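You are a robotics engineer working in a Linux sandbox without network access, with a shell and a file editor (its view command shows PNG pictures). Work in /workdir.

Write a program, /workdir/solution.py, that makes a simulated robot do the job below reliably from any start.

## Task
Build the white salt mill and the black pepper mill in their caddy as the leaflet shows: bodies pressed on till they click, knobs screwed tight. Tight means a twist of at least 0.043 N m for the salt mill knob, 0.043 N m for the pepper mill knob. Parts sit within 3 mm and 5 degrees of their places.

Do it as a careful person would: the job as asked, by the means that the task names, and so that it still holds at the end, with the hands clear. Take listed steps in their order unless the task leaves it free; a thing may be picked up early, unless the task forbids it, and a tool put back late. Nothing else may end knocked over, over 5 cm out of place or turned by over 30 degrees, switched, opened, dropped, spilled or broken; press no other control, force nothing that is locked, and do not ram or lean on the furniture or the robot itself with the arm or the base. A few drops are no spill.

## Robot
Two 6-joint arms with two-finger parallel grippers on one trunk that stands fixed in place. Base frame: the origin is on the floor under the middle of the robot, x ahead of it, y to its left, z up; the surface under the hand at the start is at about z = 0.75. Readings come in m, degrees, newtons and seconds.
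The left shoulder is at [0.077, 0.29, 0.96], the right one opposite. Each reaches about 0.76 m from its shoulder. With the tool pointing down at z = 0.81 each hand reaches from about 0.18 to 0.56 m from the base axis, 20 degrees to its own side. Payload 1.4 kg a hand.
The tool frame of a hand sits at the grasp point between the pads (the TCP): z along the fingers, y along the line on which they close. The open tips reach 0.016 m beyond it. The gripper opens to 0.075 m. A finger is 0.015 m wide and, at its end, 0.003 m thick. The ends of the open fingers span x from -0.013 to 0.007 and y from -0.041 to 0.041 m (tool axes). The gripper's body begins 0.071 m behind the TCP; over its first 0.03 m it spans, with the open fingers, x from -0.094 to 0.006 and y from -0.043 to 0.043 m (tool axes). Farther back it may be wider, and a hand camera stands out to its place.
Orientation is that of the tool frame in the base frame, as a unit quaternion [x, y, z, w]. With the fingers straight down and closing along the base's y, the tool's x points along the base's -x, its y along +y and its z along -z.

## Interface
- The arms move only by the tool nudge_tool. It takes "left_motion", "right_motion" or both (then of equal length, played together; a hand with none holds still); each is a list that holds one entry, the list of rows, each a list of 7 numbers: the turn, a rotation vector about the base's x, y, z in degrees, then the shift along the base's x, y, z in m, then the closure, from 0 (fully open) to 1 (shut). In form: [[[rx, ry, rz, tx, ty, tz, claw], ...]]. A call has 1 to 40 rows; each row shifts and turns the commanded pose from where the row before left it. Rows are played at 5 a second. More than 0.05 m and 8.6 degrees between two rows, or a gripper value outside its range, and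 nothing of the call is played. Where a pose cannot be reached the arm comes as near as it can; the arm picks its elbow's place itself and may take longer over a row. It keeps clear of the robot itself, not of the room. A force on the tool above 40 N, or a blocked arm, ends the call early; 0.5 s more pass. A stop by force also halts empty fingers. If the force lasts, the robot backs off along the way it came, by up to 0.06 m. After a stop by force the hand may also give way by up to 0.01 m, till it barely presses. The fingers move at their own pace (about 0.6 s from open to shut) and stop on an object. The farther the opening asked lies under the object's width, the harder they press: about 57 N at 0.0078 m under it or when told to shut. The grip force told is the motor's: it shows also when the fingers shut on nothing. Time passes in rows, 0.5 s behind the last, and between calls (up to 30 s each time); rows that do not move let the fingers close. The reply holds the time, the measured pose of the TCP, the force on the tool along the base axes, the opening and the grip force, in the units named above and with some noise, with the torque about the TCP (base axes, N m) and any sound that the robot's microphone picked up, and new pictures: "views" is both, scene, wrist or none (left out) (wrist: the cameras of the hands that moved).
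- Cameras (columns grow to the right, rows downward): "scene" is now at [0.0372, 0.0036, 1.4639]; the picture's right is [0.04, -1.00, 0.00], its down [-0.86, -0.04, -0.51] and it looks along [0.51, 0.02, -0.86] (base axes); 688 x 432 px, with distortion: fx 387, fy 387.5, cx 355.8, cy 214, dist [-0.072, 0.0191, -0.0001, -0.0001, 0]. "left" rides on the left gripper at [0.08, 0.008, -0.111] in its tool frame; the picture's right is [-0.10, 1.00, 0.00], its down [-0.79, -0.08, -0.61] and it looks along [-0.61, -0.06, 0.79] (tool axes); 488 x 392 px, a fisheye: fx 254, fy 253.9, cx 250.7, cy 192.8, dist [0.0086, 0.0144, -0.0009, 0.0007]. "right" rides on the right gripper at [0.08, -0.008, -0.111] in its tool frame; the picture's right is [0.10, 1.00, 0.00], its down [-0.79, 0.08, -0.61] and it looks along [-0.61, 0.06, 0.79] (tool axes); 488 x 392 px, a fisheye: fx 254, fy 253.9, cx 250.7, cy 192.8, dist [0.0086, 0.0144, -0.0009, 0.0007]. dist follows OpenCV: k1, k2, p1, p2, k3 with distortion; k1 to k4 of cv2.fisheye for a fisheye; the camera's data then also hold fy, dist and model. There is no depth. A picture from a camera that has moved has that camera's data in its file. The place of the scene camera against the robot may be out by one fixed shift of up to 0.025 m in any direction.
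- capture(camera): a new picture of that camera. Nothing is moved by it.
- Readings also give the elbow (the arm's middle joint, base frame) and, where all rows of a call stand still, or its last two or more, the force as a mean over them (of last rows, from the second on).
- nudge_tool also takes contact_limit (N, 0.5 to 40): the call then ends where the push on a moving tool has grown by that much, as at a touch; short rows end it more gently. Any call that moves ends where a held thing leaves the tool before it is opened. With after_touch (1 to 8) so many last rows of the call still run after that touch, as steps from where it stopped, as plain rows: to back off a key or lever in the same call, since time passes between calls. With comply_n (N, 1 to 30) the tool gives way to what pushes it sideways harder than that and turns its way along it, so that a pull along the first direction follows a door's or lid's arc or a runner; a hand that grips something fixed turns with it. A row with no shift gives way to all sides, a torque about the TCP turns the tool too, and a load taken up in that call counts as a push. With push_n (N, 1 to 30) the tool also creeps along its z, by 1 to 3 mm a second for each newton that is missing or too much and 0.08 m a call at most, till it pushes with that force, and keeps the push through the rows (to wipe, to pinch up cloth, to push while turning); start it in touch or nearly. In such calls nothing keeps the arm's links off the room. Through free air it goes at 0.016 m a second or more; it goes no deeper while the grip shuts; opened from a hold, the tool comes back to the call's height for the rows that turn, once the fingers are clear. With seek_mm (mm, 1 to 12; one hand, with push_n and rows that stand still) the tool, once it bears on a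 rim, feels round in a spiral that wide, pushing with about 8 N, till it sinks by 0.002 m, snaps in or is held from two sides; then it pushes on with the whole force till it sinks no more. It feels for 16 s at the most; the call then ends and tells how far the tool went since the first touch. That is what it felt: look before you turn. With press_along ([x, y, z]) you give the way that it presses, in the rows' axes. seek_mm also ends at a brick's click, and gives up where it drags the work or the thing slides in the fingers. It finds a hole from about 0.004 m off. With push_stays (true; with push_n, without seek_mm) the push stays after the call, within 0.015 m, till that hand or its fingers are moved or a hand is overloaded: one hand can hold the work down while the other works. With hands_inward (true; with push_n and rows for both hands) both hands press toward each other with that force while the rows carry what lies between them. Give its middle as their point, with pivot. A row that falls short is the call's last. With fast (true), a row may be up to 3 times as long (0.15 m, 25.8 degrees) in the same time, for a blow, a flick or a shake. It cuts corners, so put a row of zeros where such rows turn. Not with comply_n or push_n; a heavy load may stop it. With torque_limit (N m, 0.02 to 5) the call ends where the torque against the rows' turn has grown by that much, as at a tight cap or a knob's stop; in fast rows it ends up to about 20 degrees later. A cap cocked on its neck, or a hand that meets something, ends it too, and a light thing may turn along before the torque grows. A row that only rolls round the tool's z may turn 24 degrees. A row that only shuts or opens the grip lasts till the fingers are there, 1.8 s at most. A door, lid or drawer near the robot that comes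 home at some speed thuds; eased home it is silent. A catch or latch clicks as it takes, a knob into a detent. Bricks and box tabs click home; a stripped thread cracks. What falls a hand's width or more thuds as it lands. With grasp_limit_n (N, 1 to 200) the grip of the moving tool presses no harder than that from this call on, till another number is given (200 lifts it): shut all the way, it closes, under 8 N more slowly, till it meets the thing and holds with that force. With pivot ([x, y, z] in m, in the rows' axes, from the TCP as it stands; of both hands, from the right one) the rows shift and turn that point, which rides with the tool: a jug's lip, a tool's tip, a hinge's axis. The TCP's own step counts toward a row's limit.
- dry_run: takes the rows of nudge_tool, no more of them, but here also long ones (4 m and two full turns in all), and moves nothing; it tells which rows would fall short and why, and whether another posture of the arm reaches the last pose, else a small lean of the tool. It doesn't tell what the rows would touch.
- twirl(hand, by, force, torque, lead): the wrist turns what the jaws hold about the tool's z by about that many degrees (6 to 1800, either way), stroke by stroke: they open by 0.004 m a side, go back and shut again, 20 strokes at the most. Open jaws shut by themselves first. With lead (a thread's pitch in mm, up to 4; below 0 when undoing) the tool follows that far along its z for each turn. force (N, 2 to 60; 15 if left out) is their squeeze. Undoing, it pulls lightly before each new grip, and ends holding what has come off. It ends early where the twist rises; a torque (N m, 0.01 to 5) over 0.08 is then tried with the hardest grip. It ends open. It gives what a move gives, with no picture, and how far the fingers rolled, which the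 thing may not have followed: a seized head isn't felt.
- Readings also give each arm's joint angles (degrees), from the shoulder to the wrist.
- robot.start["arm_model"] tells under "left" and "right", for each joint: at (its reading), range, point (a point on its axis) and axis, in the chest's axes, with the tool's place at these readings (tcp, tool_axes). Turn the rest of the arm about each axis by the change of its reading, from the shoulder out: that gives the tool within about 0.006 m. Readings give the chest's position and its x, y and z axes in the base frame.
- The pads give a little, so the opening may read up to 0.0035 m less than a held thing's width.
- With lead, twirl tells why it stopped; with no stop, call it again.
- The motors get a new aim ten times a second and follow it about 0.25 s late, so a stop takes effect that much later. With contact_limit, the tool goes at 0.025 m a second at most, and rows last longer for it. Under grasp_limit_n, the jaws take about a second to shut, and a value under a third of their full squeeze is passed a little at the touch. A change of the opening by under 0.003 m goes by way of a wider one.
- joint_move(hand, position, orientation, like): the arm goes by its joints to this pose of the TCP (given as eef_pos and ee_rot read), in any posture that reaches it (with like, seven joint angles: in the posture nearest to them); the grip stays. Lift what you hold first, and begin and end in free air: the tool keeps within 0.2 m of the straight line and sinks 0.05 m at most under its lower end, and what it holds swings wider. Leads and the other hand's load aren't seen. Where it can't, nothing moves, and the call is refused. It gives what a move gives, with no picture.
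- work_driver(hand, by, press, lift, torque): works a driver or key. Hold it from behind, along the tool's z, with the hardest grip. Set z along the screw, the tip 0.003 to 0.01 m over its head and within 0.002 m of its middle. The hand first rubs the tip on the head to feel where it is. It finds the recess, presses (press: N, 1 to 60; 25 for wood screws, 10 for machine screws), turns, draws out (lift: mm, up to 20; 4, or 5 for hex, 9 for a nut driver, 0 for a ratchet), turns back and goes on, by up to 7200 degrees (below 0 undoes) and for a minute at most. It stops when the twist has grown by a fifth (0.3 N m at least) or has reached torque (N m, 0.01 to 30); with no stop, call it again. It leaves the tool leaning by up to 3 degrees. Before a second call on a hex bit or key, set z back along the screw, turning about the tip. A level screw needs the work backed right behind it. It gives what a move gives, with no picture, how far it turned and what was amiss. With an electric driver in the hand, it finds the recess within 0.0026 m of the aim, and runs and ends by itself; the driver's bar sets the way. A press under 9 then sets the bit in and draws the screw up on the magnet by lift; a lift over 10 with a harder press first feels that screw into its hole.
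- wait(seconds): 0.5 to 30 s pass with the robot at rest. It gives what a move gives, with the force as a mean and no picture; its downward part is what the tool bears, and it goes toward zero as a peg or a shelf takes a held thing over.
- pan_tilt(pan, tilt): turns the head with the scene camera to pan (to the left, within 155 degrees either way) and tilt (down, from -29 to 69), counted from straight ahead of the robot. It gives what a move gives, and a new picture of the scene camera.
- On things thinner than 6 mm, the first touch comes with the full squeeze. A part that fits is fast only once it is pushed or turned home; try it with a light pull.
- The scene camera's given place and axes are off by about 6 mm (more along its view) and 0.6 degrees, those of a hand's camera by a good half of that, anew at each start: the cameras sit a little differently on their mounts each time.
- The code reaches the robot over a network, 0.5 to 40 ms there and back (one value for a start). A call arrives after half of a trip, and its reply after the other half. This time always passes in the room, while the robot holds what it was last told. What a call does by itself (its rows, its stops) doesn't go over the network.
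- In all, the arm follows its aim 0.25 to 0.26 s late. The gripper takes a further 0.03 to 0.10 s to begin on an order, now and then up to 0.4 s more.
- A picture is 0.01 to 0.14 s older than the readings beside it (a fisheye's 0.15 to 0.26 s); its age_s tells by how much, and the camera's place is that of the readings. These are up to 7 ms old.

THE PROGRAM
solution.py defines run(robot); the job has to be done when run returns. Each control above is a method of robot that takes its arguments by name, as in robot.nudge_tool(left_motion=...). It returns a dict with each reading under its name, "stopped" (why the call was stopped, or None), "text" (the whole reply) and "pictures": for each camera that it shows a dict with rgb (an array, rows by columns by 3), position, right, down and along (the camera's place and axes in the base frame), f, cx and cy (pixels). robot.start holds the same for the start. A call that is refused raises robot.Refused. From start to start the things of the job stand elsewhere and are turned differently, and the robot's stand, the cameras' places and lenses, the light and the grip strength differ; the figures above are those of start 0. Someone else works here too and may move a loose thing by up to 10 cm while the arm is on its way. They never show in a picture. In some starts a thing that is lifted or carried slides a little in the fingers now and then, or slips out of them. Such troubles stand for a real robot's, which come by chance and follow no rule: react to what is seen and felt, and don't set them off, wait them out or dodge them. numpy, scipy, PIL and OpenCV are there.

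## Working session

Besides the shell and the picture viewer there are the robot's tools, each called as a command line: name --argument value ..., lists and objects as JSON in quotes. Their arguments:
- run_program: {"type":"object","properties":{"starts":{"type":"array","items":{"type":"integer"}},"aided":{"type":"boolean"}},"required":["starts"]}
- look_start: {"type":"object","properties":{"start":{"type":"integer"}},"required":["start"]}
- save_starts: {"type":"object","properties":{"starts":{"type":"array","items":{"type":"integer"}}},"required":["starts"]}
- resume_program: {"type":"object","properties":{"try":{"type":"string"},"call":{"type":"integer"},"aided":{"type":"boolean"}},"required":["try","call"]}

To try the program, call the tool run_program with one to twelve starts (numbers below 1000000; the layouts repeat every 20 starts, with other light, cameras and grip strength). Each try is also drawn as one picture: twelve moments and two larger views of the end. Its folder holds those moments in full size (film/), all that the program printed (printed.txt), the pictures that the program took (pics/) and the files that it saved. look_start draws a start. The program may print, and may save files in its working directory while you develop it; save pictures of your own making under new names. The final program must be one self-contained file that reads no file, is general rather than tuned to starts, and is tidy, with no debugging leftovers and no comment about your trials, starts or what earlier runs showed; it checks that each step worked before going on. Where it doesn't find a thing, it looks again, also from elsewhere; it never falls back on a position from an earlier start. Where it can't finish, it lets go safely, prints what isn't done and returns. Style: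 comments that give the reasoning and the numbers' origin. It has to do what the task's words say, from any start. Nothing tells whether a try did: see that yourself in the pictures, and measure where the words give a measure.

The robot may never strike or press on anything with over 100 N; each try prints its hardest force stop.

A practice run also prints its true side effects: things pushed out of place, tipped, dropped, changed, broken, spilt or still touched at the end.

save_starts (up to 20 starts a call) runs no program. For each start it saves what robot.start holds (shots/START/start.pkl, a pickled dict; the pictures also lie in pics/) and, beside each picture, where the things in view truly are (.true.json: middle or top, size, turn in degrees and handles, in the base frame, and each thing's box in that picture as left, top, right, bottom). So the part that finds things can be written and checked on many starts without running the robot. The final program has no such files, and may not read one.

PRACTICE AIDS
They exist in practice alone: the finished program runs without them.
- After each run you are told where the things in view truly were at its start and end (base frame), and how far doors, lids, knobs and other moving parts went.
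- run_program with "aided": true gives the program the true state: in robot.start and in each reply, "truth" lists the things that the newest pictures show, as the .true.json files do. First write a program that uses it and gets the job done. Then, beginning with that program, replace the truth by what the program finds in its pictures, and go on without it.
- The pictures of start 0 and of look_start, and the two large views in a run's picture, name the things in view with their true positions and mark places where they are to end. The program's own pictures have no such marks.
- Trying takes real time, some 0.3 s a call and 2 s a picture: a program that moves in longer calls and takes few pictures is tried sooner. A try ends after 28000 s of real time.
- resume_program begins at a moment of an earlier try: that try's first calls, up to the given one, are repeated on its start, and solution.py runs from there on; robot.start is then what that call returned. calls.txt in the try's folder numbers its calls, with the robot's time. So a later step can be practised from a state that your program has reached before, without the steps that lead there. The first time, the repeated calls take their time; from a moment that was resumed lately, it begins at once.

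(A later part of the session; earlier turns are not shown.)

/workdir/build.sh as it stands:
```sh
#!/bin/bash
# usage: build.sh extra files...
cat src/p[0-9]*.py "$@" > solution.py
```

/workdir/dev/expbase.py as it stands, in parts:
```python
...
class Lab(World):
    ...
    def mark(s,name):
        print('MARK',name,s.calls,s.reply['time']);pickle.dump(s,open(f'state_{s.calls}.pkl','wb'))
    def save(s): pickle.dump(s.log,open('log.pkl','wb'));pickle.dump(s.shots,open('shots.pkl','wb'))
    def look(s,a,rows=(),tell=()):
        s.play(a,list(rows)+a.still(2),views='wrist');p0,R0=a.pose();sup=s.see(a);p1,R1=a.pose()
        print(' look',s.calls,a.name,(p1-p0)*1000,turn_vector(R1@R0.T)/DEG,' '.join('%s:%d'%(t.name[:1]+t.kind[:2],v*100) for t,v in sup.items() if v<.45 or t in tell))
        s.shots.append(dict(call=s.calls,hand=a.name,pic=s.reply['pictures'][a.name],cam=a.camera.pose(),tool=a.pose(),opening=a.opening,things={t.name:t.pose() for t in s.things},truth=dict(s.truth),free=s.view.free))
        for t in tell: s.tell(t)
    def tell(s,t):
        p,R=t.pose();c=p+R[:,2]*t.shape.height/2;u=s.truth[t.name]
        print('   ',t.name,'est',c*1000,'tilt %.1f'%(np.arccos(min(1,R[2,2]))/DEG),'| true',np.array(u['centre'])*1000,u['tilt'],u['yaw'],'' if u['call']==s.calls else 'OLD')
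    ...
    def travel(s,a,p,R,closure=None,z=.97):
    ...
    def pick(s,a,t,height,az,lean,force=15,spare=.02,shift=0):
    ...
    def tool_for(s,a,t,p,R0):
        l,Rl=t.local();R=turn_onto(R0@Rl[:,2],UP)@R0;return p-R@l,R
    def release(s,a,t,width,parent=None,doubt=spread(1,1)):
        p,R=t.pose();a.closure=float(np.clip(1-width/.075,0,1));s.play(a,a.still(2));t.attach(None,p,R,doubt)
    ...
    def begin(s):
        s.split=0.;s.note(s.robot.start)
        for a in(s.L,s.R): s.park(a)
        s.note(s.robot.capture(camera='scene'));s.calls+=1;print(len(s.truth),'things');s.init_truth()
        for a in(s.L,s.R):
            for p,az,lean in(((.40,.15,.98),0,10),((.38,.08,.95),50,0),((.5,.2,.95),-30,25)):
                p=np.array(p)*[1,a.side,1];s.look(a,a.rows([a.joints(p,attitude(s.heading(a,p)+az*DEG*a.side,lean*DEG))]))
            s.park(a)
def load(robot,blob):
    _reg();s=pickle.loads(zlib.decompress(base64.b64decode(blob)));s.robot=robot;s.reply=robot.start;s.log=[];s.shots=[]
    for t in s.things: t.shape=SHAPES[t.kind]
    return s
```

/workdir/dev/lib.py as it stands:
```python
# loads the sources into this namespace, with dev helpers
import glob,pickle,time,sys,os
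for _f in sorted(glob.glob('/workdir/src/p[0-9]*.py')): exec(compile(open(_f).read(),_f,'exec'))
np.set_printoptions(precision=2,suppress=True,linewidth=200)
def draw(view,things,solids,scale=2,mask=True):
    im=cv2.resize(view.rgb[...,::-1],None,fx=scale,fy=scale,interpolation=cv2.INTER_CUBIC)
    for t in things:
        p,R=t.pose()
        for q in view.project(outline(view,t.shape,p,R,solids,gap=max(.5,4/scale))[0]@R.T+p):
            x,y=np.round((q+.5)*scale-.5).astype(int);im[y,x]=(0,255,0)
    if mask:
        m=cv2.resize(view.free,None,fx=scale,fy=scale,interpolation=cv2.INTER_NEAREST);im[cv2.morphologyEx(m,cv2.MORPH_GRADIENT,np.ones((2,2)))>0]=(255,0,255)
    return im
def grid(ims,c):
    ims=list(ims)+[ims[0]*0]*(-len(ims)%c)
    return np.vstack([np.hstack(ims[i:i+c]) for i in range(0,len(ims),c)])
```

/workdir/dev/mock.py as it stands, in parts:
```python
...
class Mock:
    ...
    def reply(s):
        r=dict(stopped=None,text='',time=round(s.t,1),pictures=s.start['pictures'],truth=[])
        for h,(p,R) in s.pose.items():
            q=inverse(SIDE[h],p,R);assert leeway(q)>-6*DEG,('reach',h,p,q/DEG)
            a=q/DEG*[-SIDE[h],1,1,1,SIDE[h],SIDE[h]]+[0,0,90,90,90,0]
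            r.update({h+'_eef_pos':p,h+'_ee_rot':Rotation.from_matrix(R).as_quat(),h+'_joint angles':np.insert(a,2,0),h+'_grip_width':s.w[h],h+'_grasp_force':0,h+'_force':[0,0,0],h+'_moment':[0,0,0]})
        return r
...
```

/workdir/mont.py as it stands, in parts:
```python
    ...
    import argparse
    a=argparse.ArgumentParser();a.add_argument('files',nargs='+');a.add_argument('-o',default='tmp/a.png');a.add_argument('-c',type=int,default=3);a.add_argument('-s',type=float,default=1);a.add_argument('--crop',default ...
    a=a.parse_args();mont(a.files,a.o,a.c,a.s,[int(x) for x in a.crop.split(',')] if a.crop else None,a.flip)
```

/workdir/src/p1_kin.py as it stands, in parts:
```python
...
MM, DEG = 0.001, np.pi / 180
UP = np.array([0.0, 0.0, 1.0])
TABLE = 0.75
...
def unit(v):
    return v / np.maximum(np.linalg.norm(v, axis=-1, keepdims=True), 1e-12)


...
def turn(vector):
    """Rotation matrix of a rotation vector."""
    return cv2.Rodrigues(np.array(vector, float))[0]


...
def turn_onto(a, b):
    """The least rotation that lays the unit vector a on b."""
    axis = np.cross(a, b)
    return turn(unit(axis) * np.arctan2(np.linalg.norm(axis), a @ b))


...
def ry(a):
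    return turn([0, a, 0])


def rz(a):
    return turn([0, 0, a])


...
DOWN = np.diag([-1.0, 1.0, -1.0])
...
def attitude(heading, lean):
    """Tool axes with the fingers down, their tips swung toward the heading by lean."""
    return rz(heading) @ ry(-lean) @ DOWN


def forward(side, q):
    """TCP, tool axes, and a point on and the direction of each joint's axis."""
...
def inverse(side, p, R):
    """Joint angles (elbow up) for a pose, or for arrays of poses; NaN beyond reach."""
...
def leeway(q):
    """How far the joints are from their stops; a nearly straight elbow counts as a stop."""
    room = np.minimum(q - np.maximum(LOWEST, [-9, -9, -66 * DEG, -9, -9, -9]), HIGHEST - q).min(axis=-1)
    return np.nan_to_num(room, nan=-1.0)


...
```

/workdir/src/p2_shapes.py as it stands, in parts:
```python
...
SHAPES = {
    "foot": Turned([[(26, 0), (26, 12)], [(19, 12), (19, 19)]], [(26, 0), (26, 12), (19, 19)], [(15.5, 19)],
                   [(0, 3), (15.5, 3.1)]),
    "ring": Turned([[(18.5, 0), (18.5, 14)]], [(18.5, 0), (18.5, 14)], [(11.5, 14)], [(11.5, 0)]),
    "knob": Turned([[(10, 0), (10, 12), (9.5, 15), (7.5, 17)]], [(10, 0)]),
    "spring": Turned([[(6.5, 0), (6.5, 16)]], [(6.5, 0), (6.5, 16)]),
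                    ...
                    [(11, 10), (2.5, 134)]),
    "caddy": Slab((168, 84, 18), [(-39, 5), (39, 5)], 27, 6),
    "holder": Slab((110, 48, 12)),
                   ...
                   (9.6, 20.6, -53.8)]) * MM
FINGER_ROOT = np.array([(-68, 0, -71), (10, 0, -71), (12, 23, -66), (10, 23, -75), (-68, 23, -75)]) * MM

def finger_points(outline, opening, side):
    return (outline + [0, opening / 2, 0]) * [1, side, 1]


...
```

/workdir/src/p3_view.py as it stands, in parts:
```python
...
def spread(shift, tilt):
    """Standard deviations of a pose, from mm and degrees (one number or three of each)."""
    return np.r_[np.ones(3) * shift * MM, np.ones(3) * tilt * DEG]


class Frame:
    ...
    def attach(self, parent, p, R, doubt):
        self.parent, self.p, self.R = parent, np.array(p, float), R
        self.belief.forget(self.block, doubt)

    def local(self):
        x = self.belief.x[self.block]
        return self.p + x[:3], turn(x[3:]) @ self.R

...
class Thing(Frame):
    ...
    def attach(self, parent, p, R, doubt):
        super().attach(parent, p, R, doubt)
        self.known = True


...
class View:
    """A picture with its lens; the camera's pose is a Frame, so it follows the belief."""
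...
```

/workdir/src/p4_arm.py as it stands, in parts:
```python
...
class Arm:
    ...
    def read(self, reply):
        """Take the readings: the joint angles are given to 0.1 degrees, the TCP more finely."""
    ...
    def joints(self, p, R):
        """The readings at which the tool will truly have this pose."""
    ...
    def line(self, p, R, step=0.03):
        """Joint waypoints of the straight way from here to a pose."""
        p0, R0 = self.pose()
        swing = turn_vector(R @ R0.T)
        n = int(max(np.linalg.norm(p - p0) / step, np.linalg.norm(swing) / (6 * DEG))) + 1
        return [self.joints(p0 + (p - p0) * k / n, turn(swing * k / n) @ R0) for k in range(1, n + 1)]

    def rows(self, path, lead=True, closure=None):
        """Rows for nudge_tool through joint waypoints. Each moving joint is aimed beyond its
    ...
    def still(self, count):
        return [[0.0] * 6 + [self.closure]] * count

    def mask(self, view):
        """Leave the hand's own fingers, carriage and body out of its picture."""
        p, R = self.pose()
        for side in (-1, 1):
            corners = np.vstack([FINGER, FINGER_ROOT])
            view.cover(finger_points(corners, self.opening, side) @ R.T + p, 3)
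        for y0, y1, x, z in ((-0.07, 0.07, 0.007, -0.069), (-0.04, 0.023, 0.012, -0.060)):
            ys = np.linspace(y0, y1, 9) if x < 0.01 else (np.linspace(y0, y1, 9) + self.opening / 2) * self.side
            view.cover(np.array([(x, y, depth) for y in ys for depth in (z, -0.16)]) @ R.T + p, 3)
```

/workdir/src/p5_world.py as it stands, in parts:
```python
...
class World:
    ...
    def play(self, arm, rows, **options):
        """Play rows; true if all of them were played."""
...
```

run_program --starts '[4]' --aided true

```text
start 4: the program ran to its end; ended at 170 s after 105 calls; force stops 0; side effects: none; picture: runs/007_start4/film.png
truly, at the start (base frame, m): mill caddy middle [0.356, -0.012, 0.759], turned 177.0 degrees; salt mill foot middle [0.504, 0.216, 0.759], turned 128.0 degrees; salt grinder shaft middle [0.525, 0.117, 0.819], turned -87.0 degrees; salt grinder ring middle [0.695, 0.359, 0.757], turned -3.0 degrees; mill spring middle [0.425, 0.165, 0.758], turned 1.0 degrees; salt mill head middle [0.615, 0.033, 0.767], turned 9.0 degrees; pepper mill foot middle [0.384, -0.246, 0.759], turned -7.0 degrees; pepper grinder shaft middle [0.528, 0.057, 0.819], turned -87.0 degrees; pepper grinder ring middle [0.587, -0.246, 0.757], turned -12.0 degrees; mill spring middle [0.703, -0.303, 0.758], turned -147.0 degrees; pepper mill head middle [0.531, -0.154, 0.767], turned 16.0 degrees; salt mill body middle [0.516, 0.319, 0.794], turned -105.0 degrees; salt mill knob middle [0.405, 0.124, 0.758], turned -29.0 degrees; pepper mill body middle [0.53, -0.034, 0.794], turned 167.0 degrees; pepper mill knob middle [0.502, -0.241, 0.758], turned 51.0 degrees; shaft holder middle [0.527, 0.087, 0.756], turned -87.0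 degrees
truly, at the end (base frame, m): mill caddy middle [0.356, -0.012, 0.759], turned 177.0 degrees; salt mill foot middle [0.393, -0.013, 0.777], turned 95.0 degrees; salt grinder shaft middle [0.45, -0.075, 0.767], turned -146.0 degrees; salt grinder ring middle [0.695, 0.359, 0.757], turned -3.0 degrees; mill spring middle [0.425, 0.165, 0.758], turned 1.0 degrees; salt mill head middle [0.615, 0.033, 0.767], turned 9.0 degrees; pepper mill foot middle [0.313, -0.014, 0.77], turned 25.0 degrees; pepper grinder shaft middle [0.368, -0.067, 0.769], turned -132.0 degrees; pepper grinder ring middle [0.587, -0.246, 0.757], turned -12.0 degrees; mill spring middle [0.703, -0.303, 0.758], turned -147.0 degrees; pepper mill head middle [0.531, -0.154, 0.767], turned 16.0 degrees; salt mill body middle [0.516, 0.319, 0.794], turned -105.0 degrees; salt mill knob middle [0.405, 0.124, 0.758], turned -29.0 degrees; pepper mill body middle [0.53, -0.034, 0.794], turned 167.0 degrees; pepper mill knob middle [0.502, -0.241, 0.758], turned 51.0 degrees; juicer jug middle [0.504, -0.523, 0.78], turned -174.0 degrees
0 25.0 
 look 79 left [ 0.9 -1.1  1.3] [-0.4 -0.1  0. ] sfo:31 pfo:59 psh:24
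    pepper shaft est [322.3 -22.3 839.6] tilt 2.6 | true [369. -66. 770.] 105 -131.0 
    pepper foot est [313.4 -14.3 771.9] tilt 1.2 | true [313. -14. 770.] 0 25.0 
MARK pepper shaft 80 131.3
 look 81 left [ 0.3 -2.3 -0.3] [-0.2 -0.1 -0.1] sfo:35 ssh:67 she:37
    salt shaft est [525.3 117.3 819. ] tilt 0.0 | true [525. 117. 819.] 0 -87.0 
 look 82 left [ 1.  -0.4 -0.1] [-0.1 -0.2 -0. ] sfo:27 ssh:68 she:41
    salt shaft est [525.3 117.2 819. ] tilt 0.0 | true [525. 117. 819.] 0 -87.0 
  fine 2 [-0.5  0.3 -1.5] [0.2 0.1 0. ]
  grip salt shaft 0.0044 11.2 at [-1.3 -0.2 -1.1]
 look 87 left [ 0.3 -0.1  0.5] [-0.  -0.1  0. ] sfo:29 ssh:71
    salt shaft est [523.9 118.2 843.8] tilt 0.9 | true [523. 119. 844.] 0 -112.0 
    in hand [-1.1 -0.5 -1.1] [-0.   0.2  0. ]
 look 88 left [-0.2 -1.   0.9] [-0.2 -0.1 -0.2] sfo:39 ssh:75 pfo:31 psh:13
    salt shaft est [393.  -19.4 884.4] tilt 0.3 | true [392. -18. 885.] 2 -135.0 
    salt foot est [394.1 -17.  781.2] tilt 1.5 | true [389. -11. 777.] 0 95.0 
 look 89 left [-0.5  0.1 -0.9] [ 0.   0.2 -0. ] sfo:37 ssh:83 pfo:40 psh:17
    salt shaft est [392.3 -15.4 859.7] tilt 1.1 | true [392. -14. 860.] 1 -134.0 
  fine 4 [-1.2  0.3 -3.1] [0.3 0.4 0. ]
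 look 94 left [ 0.5  0.4 -0.1] [ 0.  -0.   0.1] sfo:36 ssh:82 pfo:37 psh:18
    salt shaft est [393.5 -15.9 857.5] tilt 0.8 | true [393. -14. 858.] 1 -134.0 
MARK salt shaft over 94 155.5
  down 0.018 [-2.8  1.2 14.9] [ 2.4 -2.2  0.4]
  down 0.014 [-2.6  2.5 12.1] [ 0.4 -1.4 -0.8]
  down 0.01 [-1.9  1.9  9.6] [-1.  -0.8  0.4]
  down 0.006 [ 0.8 -0.7  7.7] [-1.8  1.8  1.6]
  down 0.002 [ 1.2 -1.   7.5] [-0.4 -0.5  3.4]
  down -0.002 [ 3.9 -3.5  7.5] [ 0.5 -0.6  3.9]
 look 101 left [ 0.8 -0.6  0.9] [-0.2 -0.2 -0. ] sfo:34 ssh:67 pfo:34 psh:18
    salt shaft est [398.2 -20.5 847.1] tilt 1.2 | true [396. -18. 847.] 1 -134.0 
    salt foot est [394.2 -17.  781.1] tilt 1.5 | true [392. -13. 777.] 17 94.0 
 look 103 left [-0.3  0.5 -0.9] [0.1 0.1 0.1] sfo:35 ssh:30 pfo:38 psh:21
    salt shaft est [397.  -19.5 845.6] tilt 2.7 | true [450. -75. 767.] 102 -146.0 
    salt foot est [394.2 -17.1 781.1] tilt 1.5 | true [393. -13. 777.] 16 95.0 
 look 104 left [-0.1 -0.2  0.2] [-0.1  0.  -0. ] sfo:35 ssh:27 pfo:33 psh:16
    salt shaft est [397.  -19.5 845.6] tilt 2.7 | true [450. -75. 767.] 102 -146.0 
    salt foot est [394.2 -17.1 781.1] tilt 1.5 | true [393. -13. 777.] 16 95.0 
MARK salt shaft 105 170.4
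```

```bash
cd /workdir && sed -n 8,105p runs/007_start4/printed.txt | cut -c1-170
```

```text
MARK begun 11 26.7
 look 12 right [-4.7 -0.1  2.3] [-0.1 -0.1 -0.1] pfo:64
    pepper foot est [ 383.9 -246.4  759.5] tilt 0.0 | true [ 384. -246.  759.] 0 -7.0 
 look 13 right [-0.3  0.6  0.2] [-0.1  0.1 -0. ] pfo:60
    pepper foot est [ 383.9 -246.5  759.5] tilt 0.0 | true [ 384. -246.  759.] 0 -7.0 
  fine 2 [-2.  -0.  -0.2] [-0.1  0.6  0.1]
  grip pepper foot 0.0515 11.6 at [-1.9  0.3 -0.1]
 look 18 right [-0.1 -0.4 -0.6] [ 0.   0.1 -0.3] pfo:58
    pepper foot est [ 383.2 -246.4  787.3] tilt 0.6 | true [ 383. -247.  788.] 0 -7.0 
    in hand [-2.1  0.3 -0.2] [0.2 0.4 0. ]
 look 19 right [ 0.3  1.2 -0.5] [-0.3 -0.   0. ] cca:75 pfo:24 phe:44
    pepper foot est [315.2 -12.7 811.1] tilt 0.5 | true [313. -15. 812.] 2 28.0 
    caddy est [356.3 -11.4 759. ] tilt 0.0 | true [356. -12. 759.] 0 177.0 
 look 20 right [ 0.2  0.5 -0.1] [-0.1  0.   0.1] pfo:25
    pepper foot est [316.2 -15.6 782.3] tilt 0.4 | true [314. -18. 783.] 2 28.0 
  fine 4 [-0.4 -0.4  0.2] [-0.1  0.1  0. ]
 look 25 right [ 0.5 -0.1 -0.1] [-0.1 -0.  -0. ] pfo:25
    pepper foot est [317.8 -15.1 780.9] tilt 0.2 | true [316. -17. 782.] 2 28.0 
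  down 0.006 [-0.4  1.3  7.8] [ 1.3 -0.2  2.2]
  down 0.003 [ 0.3 -1.   5.7] [0.6 0.4 1.6]
  down 0 [-1.   0.1  5.4] [ 0.9 -0.9  4.5]
  down -0.003 [-0.  -0.6  4.6] [0.2 0.7 3.2]
 look 30 right [0.1 0.  0.2] [-0.1  0.  -0. ] cca:70 pfo:24
    pepper foot est [317.1 -15.1 776.2] tilt 0.2 | true [315. -17. 778.] 0 28.0 
    caddy est [356.3 -11.4 759. ] tilt 0.0 | true [356. -12. 759.] 0 177.0 
 look 32 right [-0.8  0.6  0.3] [-0.   0.1  0.2] cca:77 pfo:48
    pepper foot est [313.  -14.7 773.6] tilt 1.3 | true [313. -13. 770.] 0 25.0 
    caddy est [356.4 -11.4 759. ] tilt 0.0 | true [356. -12. 759.] 0 177.0 
  well [317.2 -14.6 762. ]
MARK pepper foot 33 59.2
 look 34 left [ 1.8 -1.   3.9] [ 0.1 -1.1 -0. ] sfo:67
    salt foot est [503.9 215.9 759.5] tilt 0.0 | true [504. 216. 759.] 0 128.0 
 look 35 left [-5.   0.5 -2.6] [ 0.1  0.5 -0. ] sfo:49
    salt foot est [503.9 216.  759.5] tilt 0.0 | true [504. 216. 759.] 0 128.0 
  fine 2 [-0.5 -0.  -0.3] [ 0.1  0.1 -0.1]
  grip salt foot 0.0514 12.7 at [ 0.8 -0.1 -0.2]
 look 40 left [-2.2  0.9 -1.9] [0.  0.5 0.1] sfo:57 sbo:44
    salt foot est [504.2 215.4 781. ] tilt 1.1 | true [503. 215. 782.] 0 128.0 
    in hand [-3.1 -0.5 -0.3] [-0.4  0.1  0. ]
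 look 41 left [ 4.5 -3.3  4.6] [-0.7 -0.6 -0.1] cca:16 sfo:57 ssh:38 she:29 pfo:24 psh:22 skn:13 pbo:40 hho:35
    salt foot est [395.6 -22.1 805.1] tilt 1.1 | true [397. -24. 810.] 1 95.0 
    caddy est [356.4 -11.5 759. ] tilt 0.0 | true [356. -12. 759.] 0 177.0 
 look 42 left [0.1 0.4 0.1] [ 0.1 -0.   0. ] cca:19 sfo:44 ssh:44 she:15 pfo:21 psh:24 skn:11 hho:17
    salt foot est [394.5 -17.7 787.9] tilt 0.0 | true [387. -12. 784.] 1 95.0 
  fine 4 [-1.6 -0.   1.9] [ 0.1  0.2 -0.1]
 look 47 left [-0.5  0.8 -0.9] [ 0.3  0.  -0.2] cca:19 sfo:48 she:21 pfo:25 skn:21 hho:39
    salt foot est [395.4 -17.5 781.7] tilt 0.4 | true [389. -11. 778.] 0 95.0 
  down 0.006 [-0.   0.6 10.4] [ 2.3 -1.9  3. ]
  down 0.003 [ 0.5  1.6 10. ] [ 3.2 -3.1  4.1]
  down 0 [ 0.2  1.1 10. ] [-1.4  0.2  4.7]
  down -0.003 [ 0.2  1.4 10. ] [ 0.3 -1.5  5.8]
 look 52 left [ 0. -0. -0.] [ 0.1 -0.1 -0.1] cca:21 sfo:52 ssh:43 she:21 pfo:25 skn:16 hho:42
    salt foot est [395.4 -17.  781.4] tilt 0.4 | true [389. -11. 777.] 0 95.0 
    caddy est [356.4 -11.5 759. ] tilt 0.0 | true [356. -12. 759.] 0 177.0 
 look 54 left [-2.6  3.1 -4.9] [0.2 0.4 0.2] cca:82 sfo:34 phe:7
    salt foot est [394.1 -16.9 781.2] tilt 1.5 | true [389. -11. 777.] 0 95.0 
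    caddy est [356.4 -11.6 759. ] tilt 0.0 | true [356. -12. 759.] 0 177.0 
  well [395.1 -18.4 762. ]
MARK salt foot 55 92.8
 look 56 left [-1.6 -1.2 -4.5] [ 0.1  0.5 -0.1] sfo:37 she:37 psh:85
    pepper shaft est [528.4  57.2 819. ] tilt 0.0 | true [528.  57. 819.] 0 -87.0 
 look 57 left [-0.2 -1.1 -0.5] [-0.1  0.  -0.2] sfo:28 she:38 psh:80
    pepper shaft est [528.5  57.1 819. ] tilt 0.0 | true [528.  57. 819.] 0 -87.0 
  fine 2 [ 0.2 -1.2  1.2] [-0.1 -0.   0. ]
  grip pepper shaft 0.0044 16.3 at [0.7 0.6 0.6]
 look 62 left [-0.7 -0.  -1.6] [ 0.1  0.2 -0. ] sfo:31 she:31 psh:78
    pepper shaft est [524.7  58.2 839.4] tilt 1.3 | true [523.  59. 840.] 1 -119.0 
    in hand [ 1.6 -0.4  0.6] [-0.7  0.   0.1]
 look 63 left [-3.6  2.6 -5.7] [0.8 1.2 0.3] cca:42 sfo:32 pfo:54 psh:79
    pepper shaft est [303.4  -6.4 860. ] tilt 3.2 | true [306.  -8. 866.] 0 -143.0 
    pepper foot est [313.4 -14.3 772. ] tilt 1.2 | true [313. -13. 770.] 0 25.0 
 look 64 left [-0.1 -0.5  0.5] [-0.1 -0.1 -0.2] cca:33 sfo:30 ssh:37 pfo:36 psh:88 pri:43 psp:36 phe:29 skn:15 pbo:33 hho:27
    pepper shaft est [313.3 -14.  853.1] tilt 0.7 | true [315. -14. 857.] 2 -143.0 
  fine 4 [-0.4  0.2 -1.8] [ 0.3  0.2 -0.1]
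 look 69 left [ 0.  -0.2  0.1] [ 0.  -0.1 -0.2] cca:22 sfo:35 ssh:30 pfo:32 psh:84 pri:33 psp:32 phe:27 skn:8 pbo:38 hho:21
    pepper shaft est [313.  -14.4 850.1] tilt 0.6 | true [316. -14. 853.] 3 -142.0 
MARK pepper shaft over 69 116.9
  down 0.018 [-1.5  2.4 15.4] [ 1.3 -2.5  1.7]
  down 0.014 [-3.7  3.1 11.7] [-0.7  0.5  1. ]
  down 0.01 [-2.1  2.6  9.9] [-0.5 -1.3  3. ]
  down 0.006 [ 0.2 -0.6  9.9] [ 0.2 -0.1  3.8]
  down 0.002 [ 3.8 -4.7 10. ] [-0.5 -0.2  5. ]
  down -0.002 [  9.1 -10.4   9.7] [ 0.  -0.5  5.8]
 look 76 left [1.2 0.1 0.4] [ 0.1 -0.3 -0.1] cca:39 sfo:31 ssh:42 she:33 pfo:25 psh:28 pri:30 psp:44 pbo:33
    pepper shaft est [322.3 -22.3 839.6] tilt 2.6 | true [319. -18. 842.] 4 -141.0 
    pepper foot est [313.4 -14.3 772. ] tilt 1.2 | true [313. -14. 770.] 0 25.0 
 look 78 left [ 1.1 -1.8  1.5] [-0.4 -0.   0.1] sfo:33 pfo:42 psh:20
    pepper shaft est [322.3 -22.3 839.6] tilt 2.6 | true [369. -67. 770.] 105 -131.0 
    pepper foot est [313.4 -14.3 772. ] tilt 1.3 | true [313. -14. 770.] 0 25.0 
 look 79 left [ 0.9 -1.1  1.3] [-0.4 -0.1  0. ] sfo:31 pfo:59 psh:24
    pepper shaft est [322.3 -22.3 839.6] tilt 2.6 | true [369. -66. 770.] 105 -131.0 
    pepper foot est [313.4 -14.3 771.9] tilt 1.2 | true [313. -14. 770.] 0 25.0 
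MARK pepper shaft 80 131.3
 look 81 left [ 0.3 -2.3 -0.3] [-0.2 -0.1 -0.1] sfo:35 ssh:67 she:37
    salt shaft est [525.3 117.3 819. ] tilt 0.0 | true [525. 117. 819.] 0 -87.0 
 look 82 left [ 1.  -0.4 -0.1] [-0.1 -0.2 -0. ] sfo:27 ssh:68 she:41
    salt shaft est [525.3 117.2 819. ] tilt 0.0 | true [525. 117. 819.] 0 -87.0 
  fine 2 [-0.5  0.3 -1.5] [0.2 0.1 0. ]
```

```bash
cd /workdir && export OMP_NUM_THREADS=1 && cat >> dev/lib.py <<'E'
class Fixed:
    def __init__(s,p,R,kind=None): s.pp=(p,R);s.shape=SHAPES.get(kind)
    def pose(s): return s.pp
def shot_view(sh):
    v=View(sh['pic'],Fixed(*sh['cam']));v.free=sh['free'];return v
def shot_things(sh): return {n:Fixed(*p,n.split()[-1]) for n,p in sh['things'].items()}
def shot_image(sh,scale=2,overlay=True):
    v=shot_view(sh);T=shot_things(sh).values()
    im=draw(v,T if overlay else [],[(t.shape,*t.pose()) for t in T],scale,mask=overlay);cv2.putText(im,str(sh['call']),(10,30),0,1,(0,255,255),2);return im
E
cat > show.py <<'E'
exec(open('/workdir/dev/lib.py').read())
import argparse
ap=argparse.ArgumentParser();ap.add_argument('run');ap.add_argument('calls',type=int,nargs='*');ap.add_argument('-s',type=int,default=2);ap.add_argument('-c',type=int,default=2);ap.add_argument('--crop');ap.add_argument('--raw',action='store_true');ap.add_argument('-g',type=float,default=1)
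a=ap.parse_args();S=pickle.load(open(glob.glob(f'/workdir/runs/{a.run}*/shots.pkl')[0],'rb'));ims=[]
for sh in S:
    if sh['call'] in a.calls:
        im=shot_image(sh,a.s,not a.raw)
        if a.crop: x0,y0,x1,y1=[int(x)*a.s for x in a.crop.split(',')];im=im[y0:y1,x0:x1].copy();cv2.putText(im,str(sh['call']),(10,30),0,1,(0,255,255),2)
        ims.append(((im/255)**a.g*255).astype(np.uint8))
cv2.imwrite('/workdir/tmp/a.png',grid(ims,a.c))
E
python3 show.py 007 13 19 32 35 41 54 -s 3 -c 3 --crop 130,70,360,300 -g .75
```

```text
(no output)
```

View /workdir/tmp/a.png

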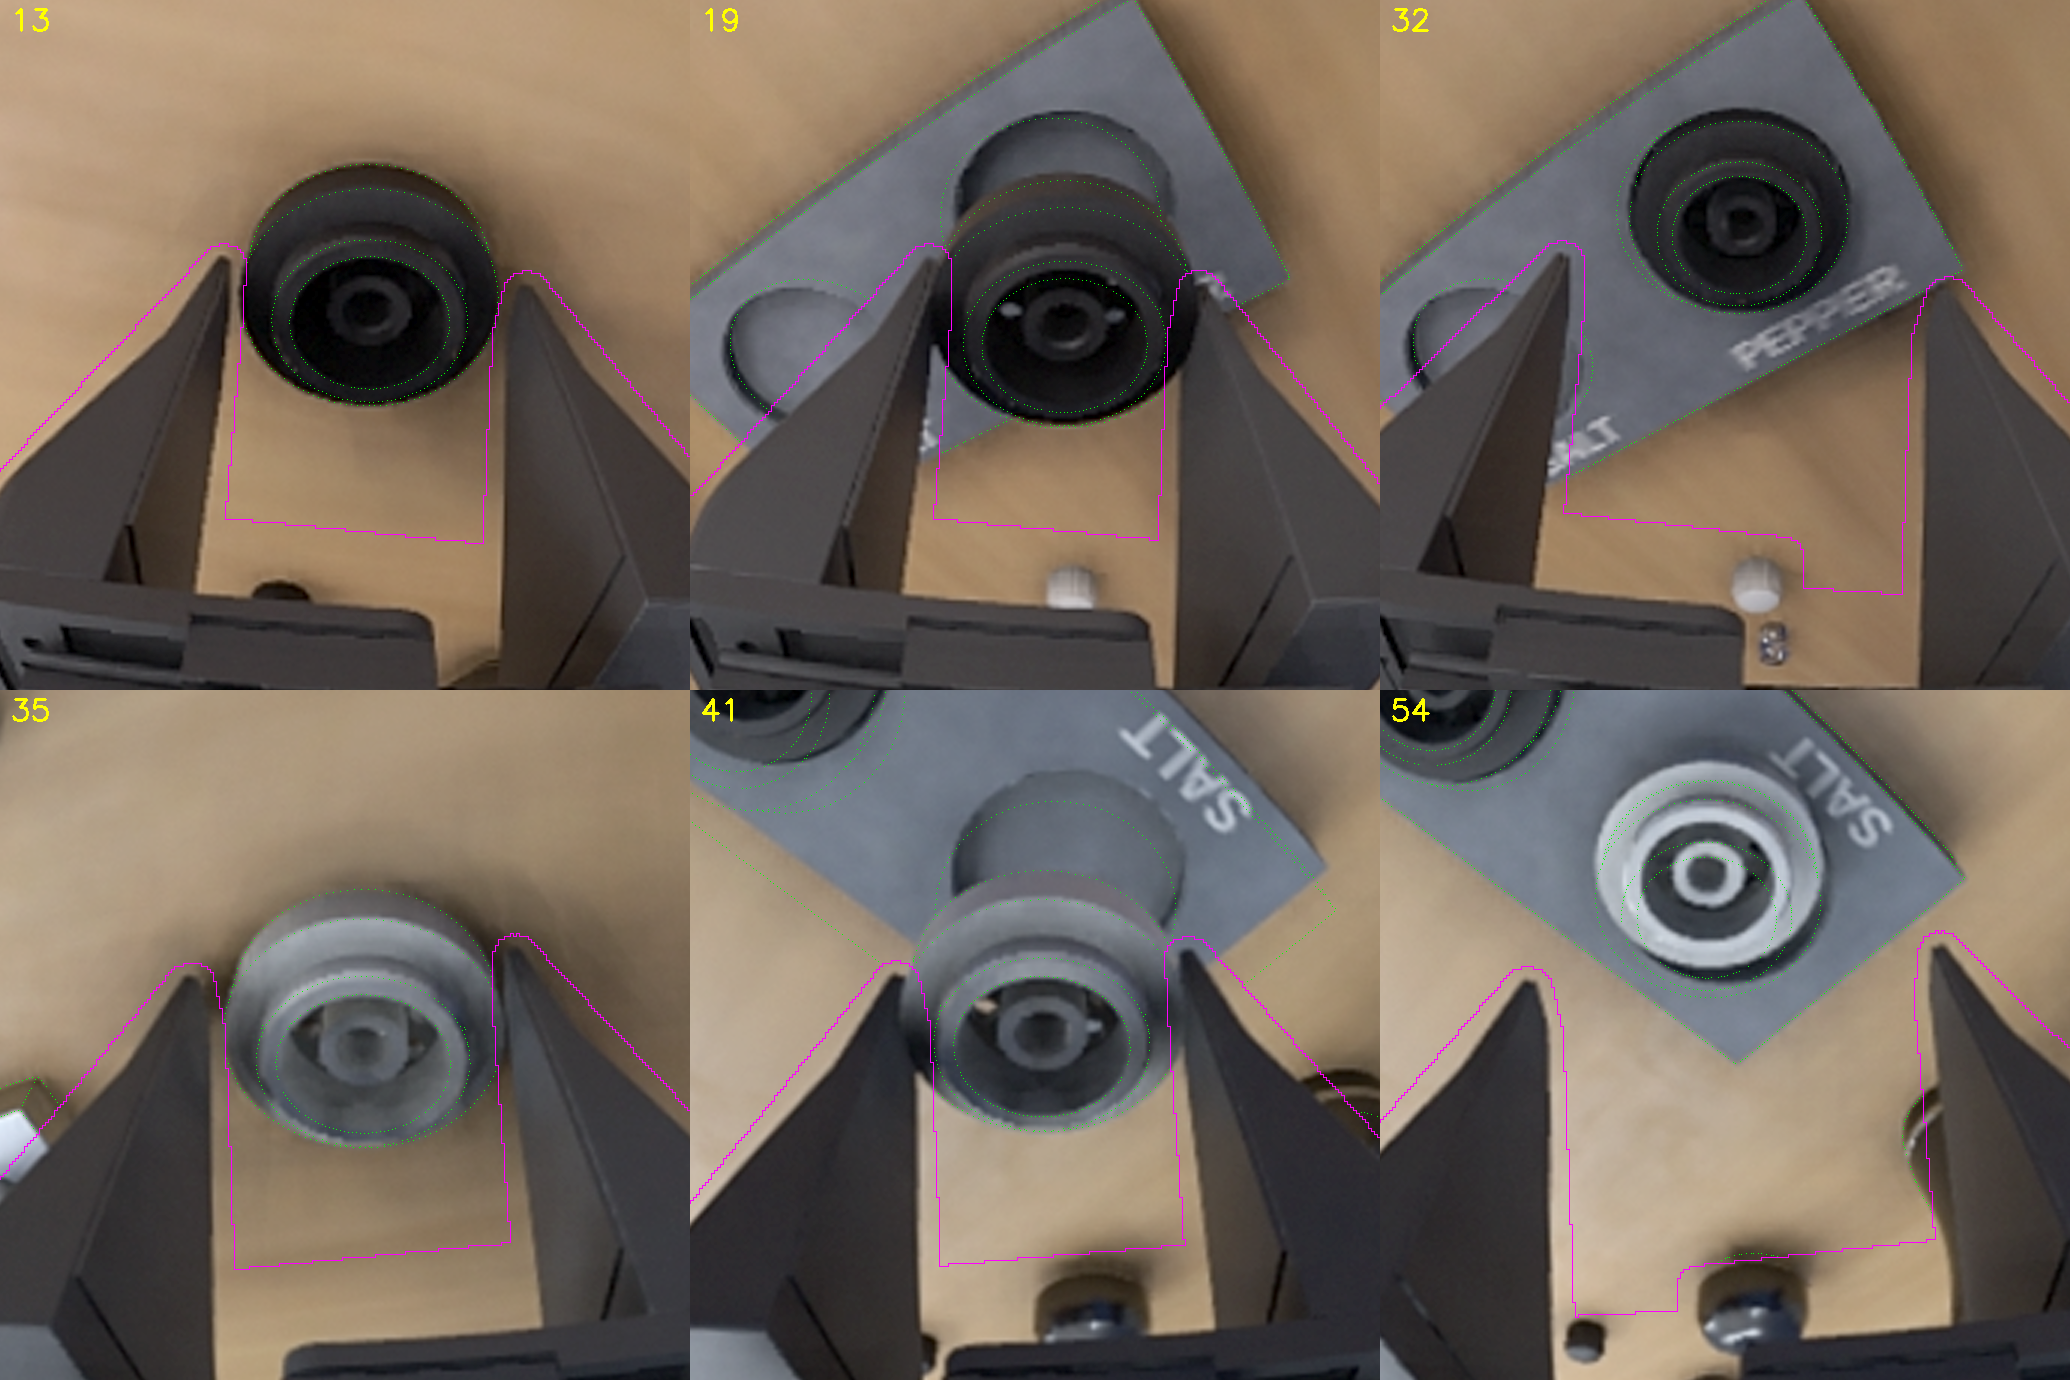

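```bash
cd /workdir && export OMP_NUM_THREADS=1 && python3 - <<'E'
s=open('src/p2_shapes.py').read()
s=s.replace("[(-39, 5), (39, 5)], 27, 6)","[(-42, 4), (42, 4)], 27, 7.5)")
s=s.replace("FINGER_ROOT = np.array([(-68, 0, -71), (10, 0, -71), (12, 23, -66), (10, 23, -75), (-68, 23, -75)]) * MM",
"FINGER_ROOT = np.array([(-60, 0, -62), (10, 0, -66), (10, 23, -64), (10, 23, -72), (-60, 23, -72)]) * MM")
s+='''
def hand_cloud(opening):
    """Points on the hand's surface in the tool frame: fingers, body, motor and camera."""
    def box(x0, x1, y0, y1, z0, z1, gap):
        X = np.stack(np.meshgrid(*(np.linspace(a, b, int((b - a) / gap) + 2)
                                   for a, b in ((x0, x1), (y0, y1), (z0, z1)))), axis=-1).reshape(-1, 3)
        return X[((X == X.min(axis=0)) | (X == X.max(axis=0))).any(axis=1)]

    finger = []
    for z in (15, 9, 2, -6, -14, -24, -34, -44, -54, -64, -74):
        back, thick = np.interp(-z, (-15, 74), (-7, -70)), np.interp(-z, (-15, 14, 54, 74), (3, 7, 21, 23))
        finger.append(box(back, 8, 0, thick, z, z, 11))
    finger = np.unique(np.vstack(finger), axis=0) * MM
    rest = np.vstack([box(-94, 8, -43, 43, -101, -71, 13), box(-74, -14, -30, 30, -205, -110, 22),
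                      box(66, 96, -22, 22, -135, -102, 16), box(10, 66, -8, 8, -150, -120, 20)]) * MM
    return np.vstack([finger_points(finger, opening, -1), finger_points(finger, opening, 1), rest])

'''
open('src/p2_shapes.py','w').write(s)
s=open('src/p4_arm.py').read()
s=s.replace("(-0.04, 0.023, 0.012, -0.060)","(-0.04, 0.023, 0.009, -0.064)")
open('src/p4_arm.py','w').write(s)
E
cat > tmp/photo.py <<'E'
exec(open('dev/lib.py').read())
from scipy.spatial import cKDTree
rng=np.random.default_rng(0);C=hand_cloud(.075);print(len(C))
cp=np.array([.0804,-.008,-.1113]);out=[]
for ang in(90,55,20):   # angle of the camera from the part's downward axis
    best=None
    for i in range(60000):
        R=attitude(rng.uniform(-100,-20)*DEG,rng.uniform(20,90)*DEG)@rz(rng.uniform(-60,60)*DEG)
        p=np.array([rng.uniform(.3,.45),rng.uniform(-.03,.05),rng.uniform(.98,1.05)]);q=inverse(1,p,R)
        if leeway(q)<8*DEG: continue
        az=rng.choice([0,np.pi]);d=R@[np.sin(ang*DEG)*np.cos(az),0,np.cos(ang*DEG)]
        c=p+R[:,2]*.015;eye=c+d*.105
        R2=turn_onto(unit(np.array([-.1,0,1.])),-d)@np.eye(3);R2=turn(d*rng.uniform(0,7))@R2;p2=eye-R2@cp;q2=inverse(-1,p2,R2)
        if leeway(q2)<8*DEG: continue
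        A,B=C@R.T+p,C@R2.T+p2
        if min(A[:,2].min(),B[:,2].min())<.9: continue
        sc=min(cKDTree(B).query(A)[0].min(),cKDTree(B).query(c+R[:,2]*.02)[0]-.02)
        if best is None or sc>best[0]: best=(sc,q,q2,p,p2,az)
    print(ang,best[0],best[1]/DEG,best[2]/DEG,best[3:]);out.append((list(best[1].round(4)),list(best[2].round(4))))
open('tmp/photo.txt','w').write('POSES='+str([[list(map(float,a)) for a in o] for o in out])+'\n')
E
time python3 tmp/photo.py; python3 -c "
import json
for t in json.load(open('shots/0/pics/000_scene.true.json'))['things']: print(t['name'],t['centre'],t['yaw'])"
```

```text
704
90 0.037650334072369895 [ -38.57  -12.51   45.6  -104.07  -23.94   -1.53] [  21.62   18.92   -2.09  -10.47   22.07 -107.38] (array([ 0.33, -0.  ,  1.02]), array([ 0.35, -0.08,  0.98]), np.float64(3.141592653589793))
55 0.040471174355207584 [ -67.51   -4.46   48.27 -123.     40.36  -49.78] [ 19.11  43.94 -11.84 -30.05  73.3  -50.62] (array([ 0.33, -0.01,  1.04]), array([ 0.39, -0.01,  0.98]), np.float64(3.141592653589793))
20 0.04368833225159961 [ -35.22  -12.18   58.56 -125.78  -35.41  -60.86] [  20.47   41.17   15.51 -142.5    77.44 -108.89] (array([0.35, 0.02, 1.02]), array([0.42, 0.02, 1.  ]), np.float64(3.141592653589793))
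mill caddy [0.483, 0.021, 0.759] -98.0
salt mill foot [0.351, 0.375, 0.759] 117.0
salt grinder shaft [0.602, 0.116, 0.819] -85.0
salt grinder ring [0.374, 0.208, 0.757] 6.0
mill spring [0.466, 0.304, 0.758] -174.0
salt mill head [0.481, 0.175, 0.767] 67.0
pepper mill foot [0.404, -0.304, 0.759] -149.0
pepper grinder shaft [0.608, 0.056, 0.819] -85.0
pepper grinder ring [0.493, -0.243, 0.757] -154.0
mill spring [0.559, -0.175, 0.758] 142.0
pepper mill head [0.27, -0.086, 0.767] 156.0
salt mill body [0.324, 0.127, 0.794] -173.0
salt mill knob [0.503, 0.381, 0.758] -170.0
pepper mill body [0.57, -0.123, 0.794] 95.0
pepper mill knob [0.483, -0.131, 0.758] 139.0
shaft holder [0.605, 0.086, 0.756] -85.0
real	2m49.790s
user	2m49.163s
sys	0m0.214s
```

```bash
cd /workdir && export OMP_NUM_THREADS=1 && cat tmp/photo.txt > dev/exp3.py && cat >> dev/exp3.py <<'E'
def run(robot):
    s=Lab(robot)
    try:
        s.begin();s.mark('begun');T=s.T;a,b=s.L,s.R
        for kind,height,lean,shift in(('body',.072,0,.055),('foot',.018,0,0),('ring',.018,0,0),('head',.022,0,0),('knob',.018,0,0),('spring',.018,0,0),('shaft',.105,30,.085)):
            t=T['salt '+kind];home=t.pose()[0];s.pick(a,t,height,0,lean,spare=.03);R0=a.pose()[1]
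            P=a.pose()[0];s.play(a,a.rows(a.line(P+UP*(.12 if kind in('foot','ring','body') else .05),R0)+[a.joints(np.array([.33,.2,1.03]),attitude(-20*DEG,20*DEG))]))
            for qa,qb in POSES:
                qa,qb=np.array(qa),np.array(qb);p,R=forward(1,qa)[:2];p2,R2=forward(-1,qb)[:2]
                if kind=='shaft': R=R@t.local()[1].T@DOWN if 0 else R@ry(lean*DEG);p=p-forward(1,qa)[1][:,2]*shift*.5;shift2=shift*.5
                else: shift2=shift
                qb=b.joints(p2+forward(1,qa)[1][:,2]*shift2,R2);qa=a.joints(p,R)
                if not(leeway(qa)>0 and leeway(qb)>0): print('skip',kind);continue
                out=qb-[35*DEG,0,0,0,0,0];s.play(b,b.rows([out]));s.play(a,a.rows([qa]))
                s.play(b,b.rows([qb])+b.still(2),views='wrist')
                s.shots.append(dict(call=s.calls,hand='right',pic=s.reply['pictures']['right'],cam=b.camera.pose(),tool=b.pose(),opening=b.opening,things={t.name:t.pose()},truth=dict(s.truth),free=s.view.free*0+1,other=a.pose(),other_opening=a.opening))
                print('photo',kind,s.calls);s.tell(t)
                s.play(b,b.rows([out]))
            s.play(b,b.rows([b.joints(np.array([.2,-.33,1.]),attitude(0,0))]))
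            if kind=='shaft': break
            s.play(a,a.rows([a.joints(np.array([.33,.2,1.03]),attitude(-20*DEG,20*DEG))]))
            s.look(a,s.travel(a,*s.tool_for(a,t,home+UP*.02,R0),z=.9),[t])
            s.play(a,a.rows(a.line(*s.tool_for(a,t,home,R0),step=.007)));s.release(a,t,.075);p=t.pose()[0];t.attach(None,[*p[:2],TABLE],np.eye(3),spread(np.array([2,2,0]),0))
            s.look(a,a.rows(a.line(a.pose()[0]+UP*.04,a.pose()[1])),[t])
    finally: s.save()
E
./build.sh dev/expbase.py dev/exp3.py; python3 dev/mock.py 0 | grep -v -E "look|est |fine|hand" | tail -40
```

```text
16 things
MARK begun 11 22.6
  grip salt body 0.0 0 at [ 0.  0. -0.]
photo body 20
photo body 24
photo body 28
  grip salt foot 0.0 0 at [0. 0. 0.]
photo foot 44
photo foot 48
photo foot 52
  grip salt ring 0.0 0 at [-0. -0.  0.]
photo ring 68
photo ring 72
photo ring 76
  grip salt head 0.0 0 at [-0.  0.  0.]
photo head 92
photo head 96
photo head 100
  grip salt knob 0.0 0 at [0. 0. 0.]
photo knob 116
photo knob 120
photo knob 124
  grip salt spring 0.0 0 at [-0.  0.  0.]
photo spring 140
photo spring 144
photo spring 148
  grip salt shaft 0.0 0 at [ 0. -0.  0.]
photo shaft 164
photo shaft 168
photo shaft 172
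```

run_program --starts '[0]' --aided true

```text
start 0: the program crashed; ended at 388 s after 167 calls; force stops 0; side effects: salt mill shaft is still touched; picture: runs/008_start0/film.png
truly, at the start (base frame, m): mill caddy middle [0.483, 0.021, 0.759], turned -98.0 degrees; salt mill foot middle [0.351, 0.375, 0.759], turned 117.0 degrees; salt grinder shaft middle [0.602, 0.116, 0.819], turned -85.0 degrees; salt grinder ring middle [0.374, 0.208, 0.757], turned 6.0 degrees; mill spring middle [0.466, 0.304, 0.758], turned -174.0 degrees; salt mill head middle [0.481, 0.175, 0.767], turned 67.0 degrees; pepper mill foot middle [0.404, -0.304, 0.759], turned -149.0 degrees; pepper grinder shaft middle [0.608, 0.056, 0.819], turned -85.0 degrees; pepper grinder ring middle [0.493, -0.243, 0.757], turned -154.0 degrees; mill spring middle [0.559, -0.175, 0.758], turned 142.0 degrees; pepper mill head middle [0.27, -0.086, 0.767], turned 156.0 degrees; salt mill body middle [0.324, 0.127, 0.794], turned -173.0 degrees; salt mill knob middle [0.503, 0.381, 0.758], turned -170.0 degrees; pepper mill body middle [0.57, -0.123, 0.794], turned 95.0 degrees; pepper mill knob middle [0.483, -0.131, 0.758], turned 139.0 degrees; shaft holder middle [0.605, 0.086, 0.756], turned -85.0 degrees
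truly, at the end (base frame, m): mill caddy middle [0.483, 0.021, 0.759], turned -98.0 degrees; salt mill foot middle [0.348, 0.373, 0.759], turned 116.0 degrees; salt grinder shaft middle [0.601, 0.116, 0.845], turned -109.0 degrees; salt grinder ring middle [0.372, 0.208, 0.757], turned 5.0 degrees; mill spring middle [0.464, 0.302, 0.758], turned -172.0 degrees; salt mill head middle [0.481, 0.174, 0.767], turned 66.0 degrees; pepper mill foot middle [0.404, -0.304, 0.759], turned -149.0 degrees; pepper grinder shaft middle [0.608, 0.056, 0.819], turned -85.0 degrees; pepper grinder ring middle [0.493, -0.243, 0.757], turned -154.0 degrees; mill spring middle [0.559, -0.175, 0.758], turned 142.0 degrees; pepper mill head middle [0.27, -0.086, 0.767], turned 156.0 degrees; salt mill body middle [0.322, 0.127, 0.794], turned -173.0 degrees; salt mill knob middle [0.501, 0.378, 0.758], turned -169.0 degrees; pepper mill body middle [0.57, -0.123, 0.794], turned 95.0 degrees; pepper mill knob middle [0.483, -0.131, 0.758], turned 139.0 degrees; shaft holder middle [0.605, 0.086, 0.756], turned -85.0 degrees
lt 0.4 | true [467. 302. 779.] 1 -172.0 
 look 162 left [0.3 0.5 0.1] [ 0.  -0.1  0. ] ssp:59 she:38 skn:44
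    salt spring est [464.8 303.4 758. ] tilt 0.0 | true [464. 302. 758.] 0 -172.0 
 look 163 left [-0.5 -1.8  0.7] [-0.3  0.  -0. ] ssh:77
    salt shaft est [602.4 116.1 819. ] tilt 0.0 | true [602. 116. 819.] 0 -85.0 
 look 164 left [-0.3 -2.6  0.6] [-0.1 -0.1 -0.2] ssh:72
    salt shaft est [602.4 116.1 819. ] tilt 0.0 | true [602. 116. 819.] 0 -85.0 
  fine 0 [ 0.5 -0.8 -0. ] [0.1 0.1 0.3]
  grip salt shaft 0.0041 19.5 at [ 2.5 -0.4  0.3]
 look 167 left [-1.  -0.3 -0.4] [-0.   0.2  0. ] ssh:83
    salt shaft est [602.3 115.9 843.9] tilt 1.6 | true [601. 116. 845.] 1 -109.0 
    in hand [ 0.3 -0.6  0.5] [-0.6  0.6  0.1]
  r = _umath_linalg.det(a, signature=signature)
Traceback (most recent call last):
  File "solution.py", line 864, in run
    P=a.pose()[0];s.play(a,a.rows(a.line(P+UP*(.12 if kind in('foot','ring','body') else .05),R0)+[a.joints(np.array([.33,.2,1.03]),attitude(-20*DEG,20*DEG))]))
                           ~~~~~~^^^^^^^^^^^^^^^^^^^^^^^^^^^^^^^^^^^^^^^^^^^^^^^^^^^^^^^^^^^^^^^^^^^^^^^^^^^^^^^^^^^^^^^^^^^^^^^^^^^^^^^^^^^^^^^^^^^^^^^^^^^^^^
  File "solution.py", line 666, in rows
    steps = np.array([np.r_[turn_vector(b[1] @ a[1].T) / DEG, b[0] - a[0]]
                            ~~~~~~~~~~~^^^^^^^^^^^^^^^
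  File "solution.py", line 28, in turn_vector
    return Rotation.from_matrix(R).as_rotvec()
           ~~~~~~~~~~~~~~~~~~~~^^^
  File "scipy/spatial/transform/_rotation.pyx", line 1159, in scipy.spatial.transform._rotation.Rotation.from_matrix
numpy.linalg.LinAlgError: SVD did not converge
```

```bash
cd /workdir && export OMP_NUM_THREADS=1 && grep -E "photo|grip|>>|in hand" runs/008_start0/printed.txt | tr '\n' ';' | cut -c1-1500; python3 show.py 008 $(grep photo runs/008_start0/printed.txt | head -9 | cut -d' ' -f3) -s 2 -c 3 --raw --crop 90,0,430,260
```

```text
  grip salt body 0.0448 11.1 at [-0.8  0.3 -0.3];    in hand [ 0.6 -0.  -2.5] [-0.3 -1.  -0. ];photo body 21;photo body 25;photo body 29;  grip salt foot 0.0508 13.3 at [1.3 0.9 0.7];    in hand [-1.6 -0.5  1.9] [-0.2 -2.1 -0. ];photo foot 45;photo foot 49;photo foot 53;  grip salt ring 0.036 14.9 at [ 3.  -0.5 -0.9];    in hand [ 2.7 -0.2 -1. ] [-0.2 -1.  -0. ];photo ring 70;photo ring 74;photo ring 78;  grip salt head 0.0469 9.9 at [-0.6 -1.  -0.3];    in hand [-0.7 -0.3 -2.3] [-0.  -0.2  0. ];photo head 96;photo head 100;photo head 104;  grip salt knob 0.0187 14.4 at [ 1.2 -0.3  0.2];    in hand [-0.8 -0.1  0.7] [-0.1 -0.4  0. ];photo knob 122;photo knob 126;photo knob 130;  grip salt spring 0.0124 11.6 at [2.4 0.1 1.7];    in hand [1.4 0.2 1.8] [-0.  -0.7  0. ];photo spring 147;photo spring 151;photo spring 155;  grip salt shaft 0.0041 19.5 at [ 2.5 -0.4  0.3];    in hand [ 0.3 -0.6  0.5] [-0.6  0.6  0.1];
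```

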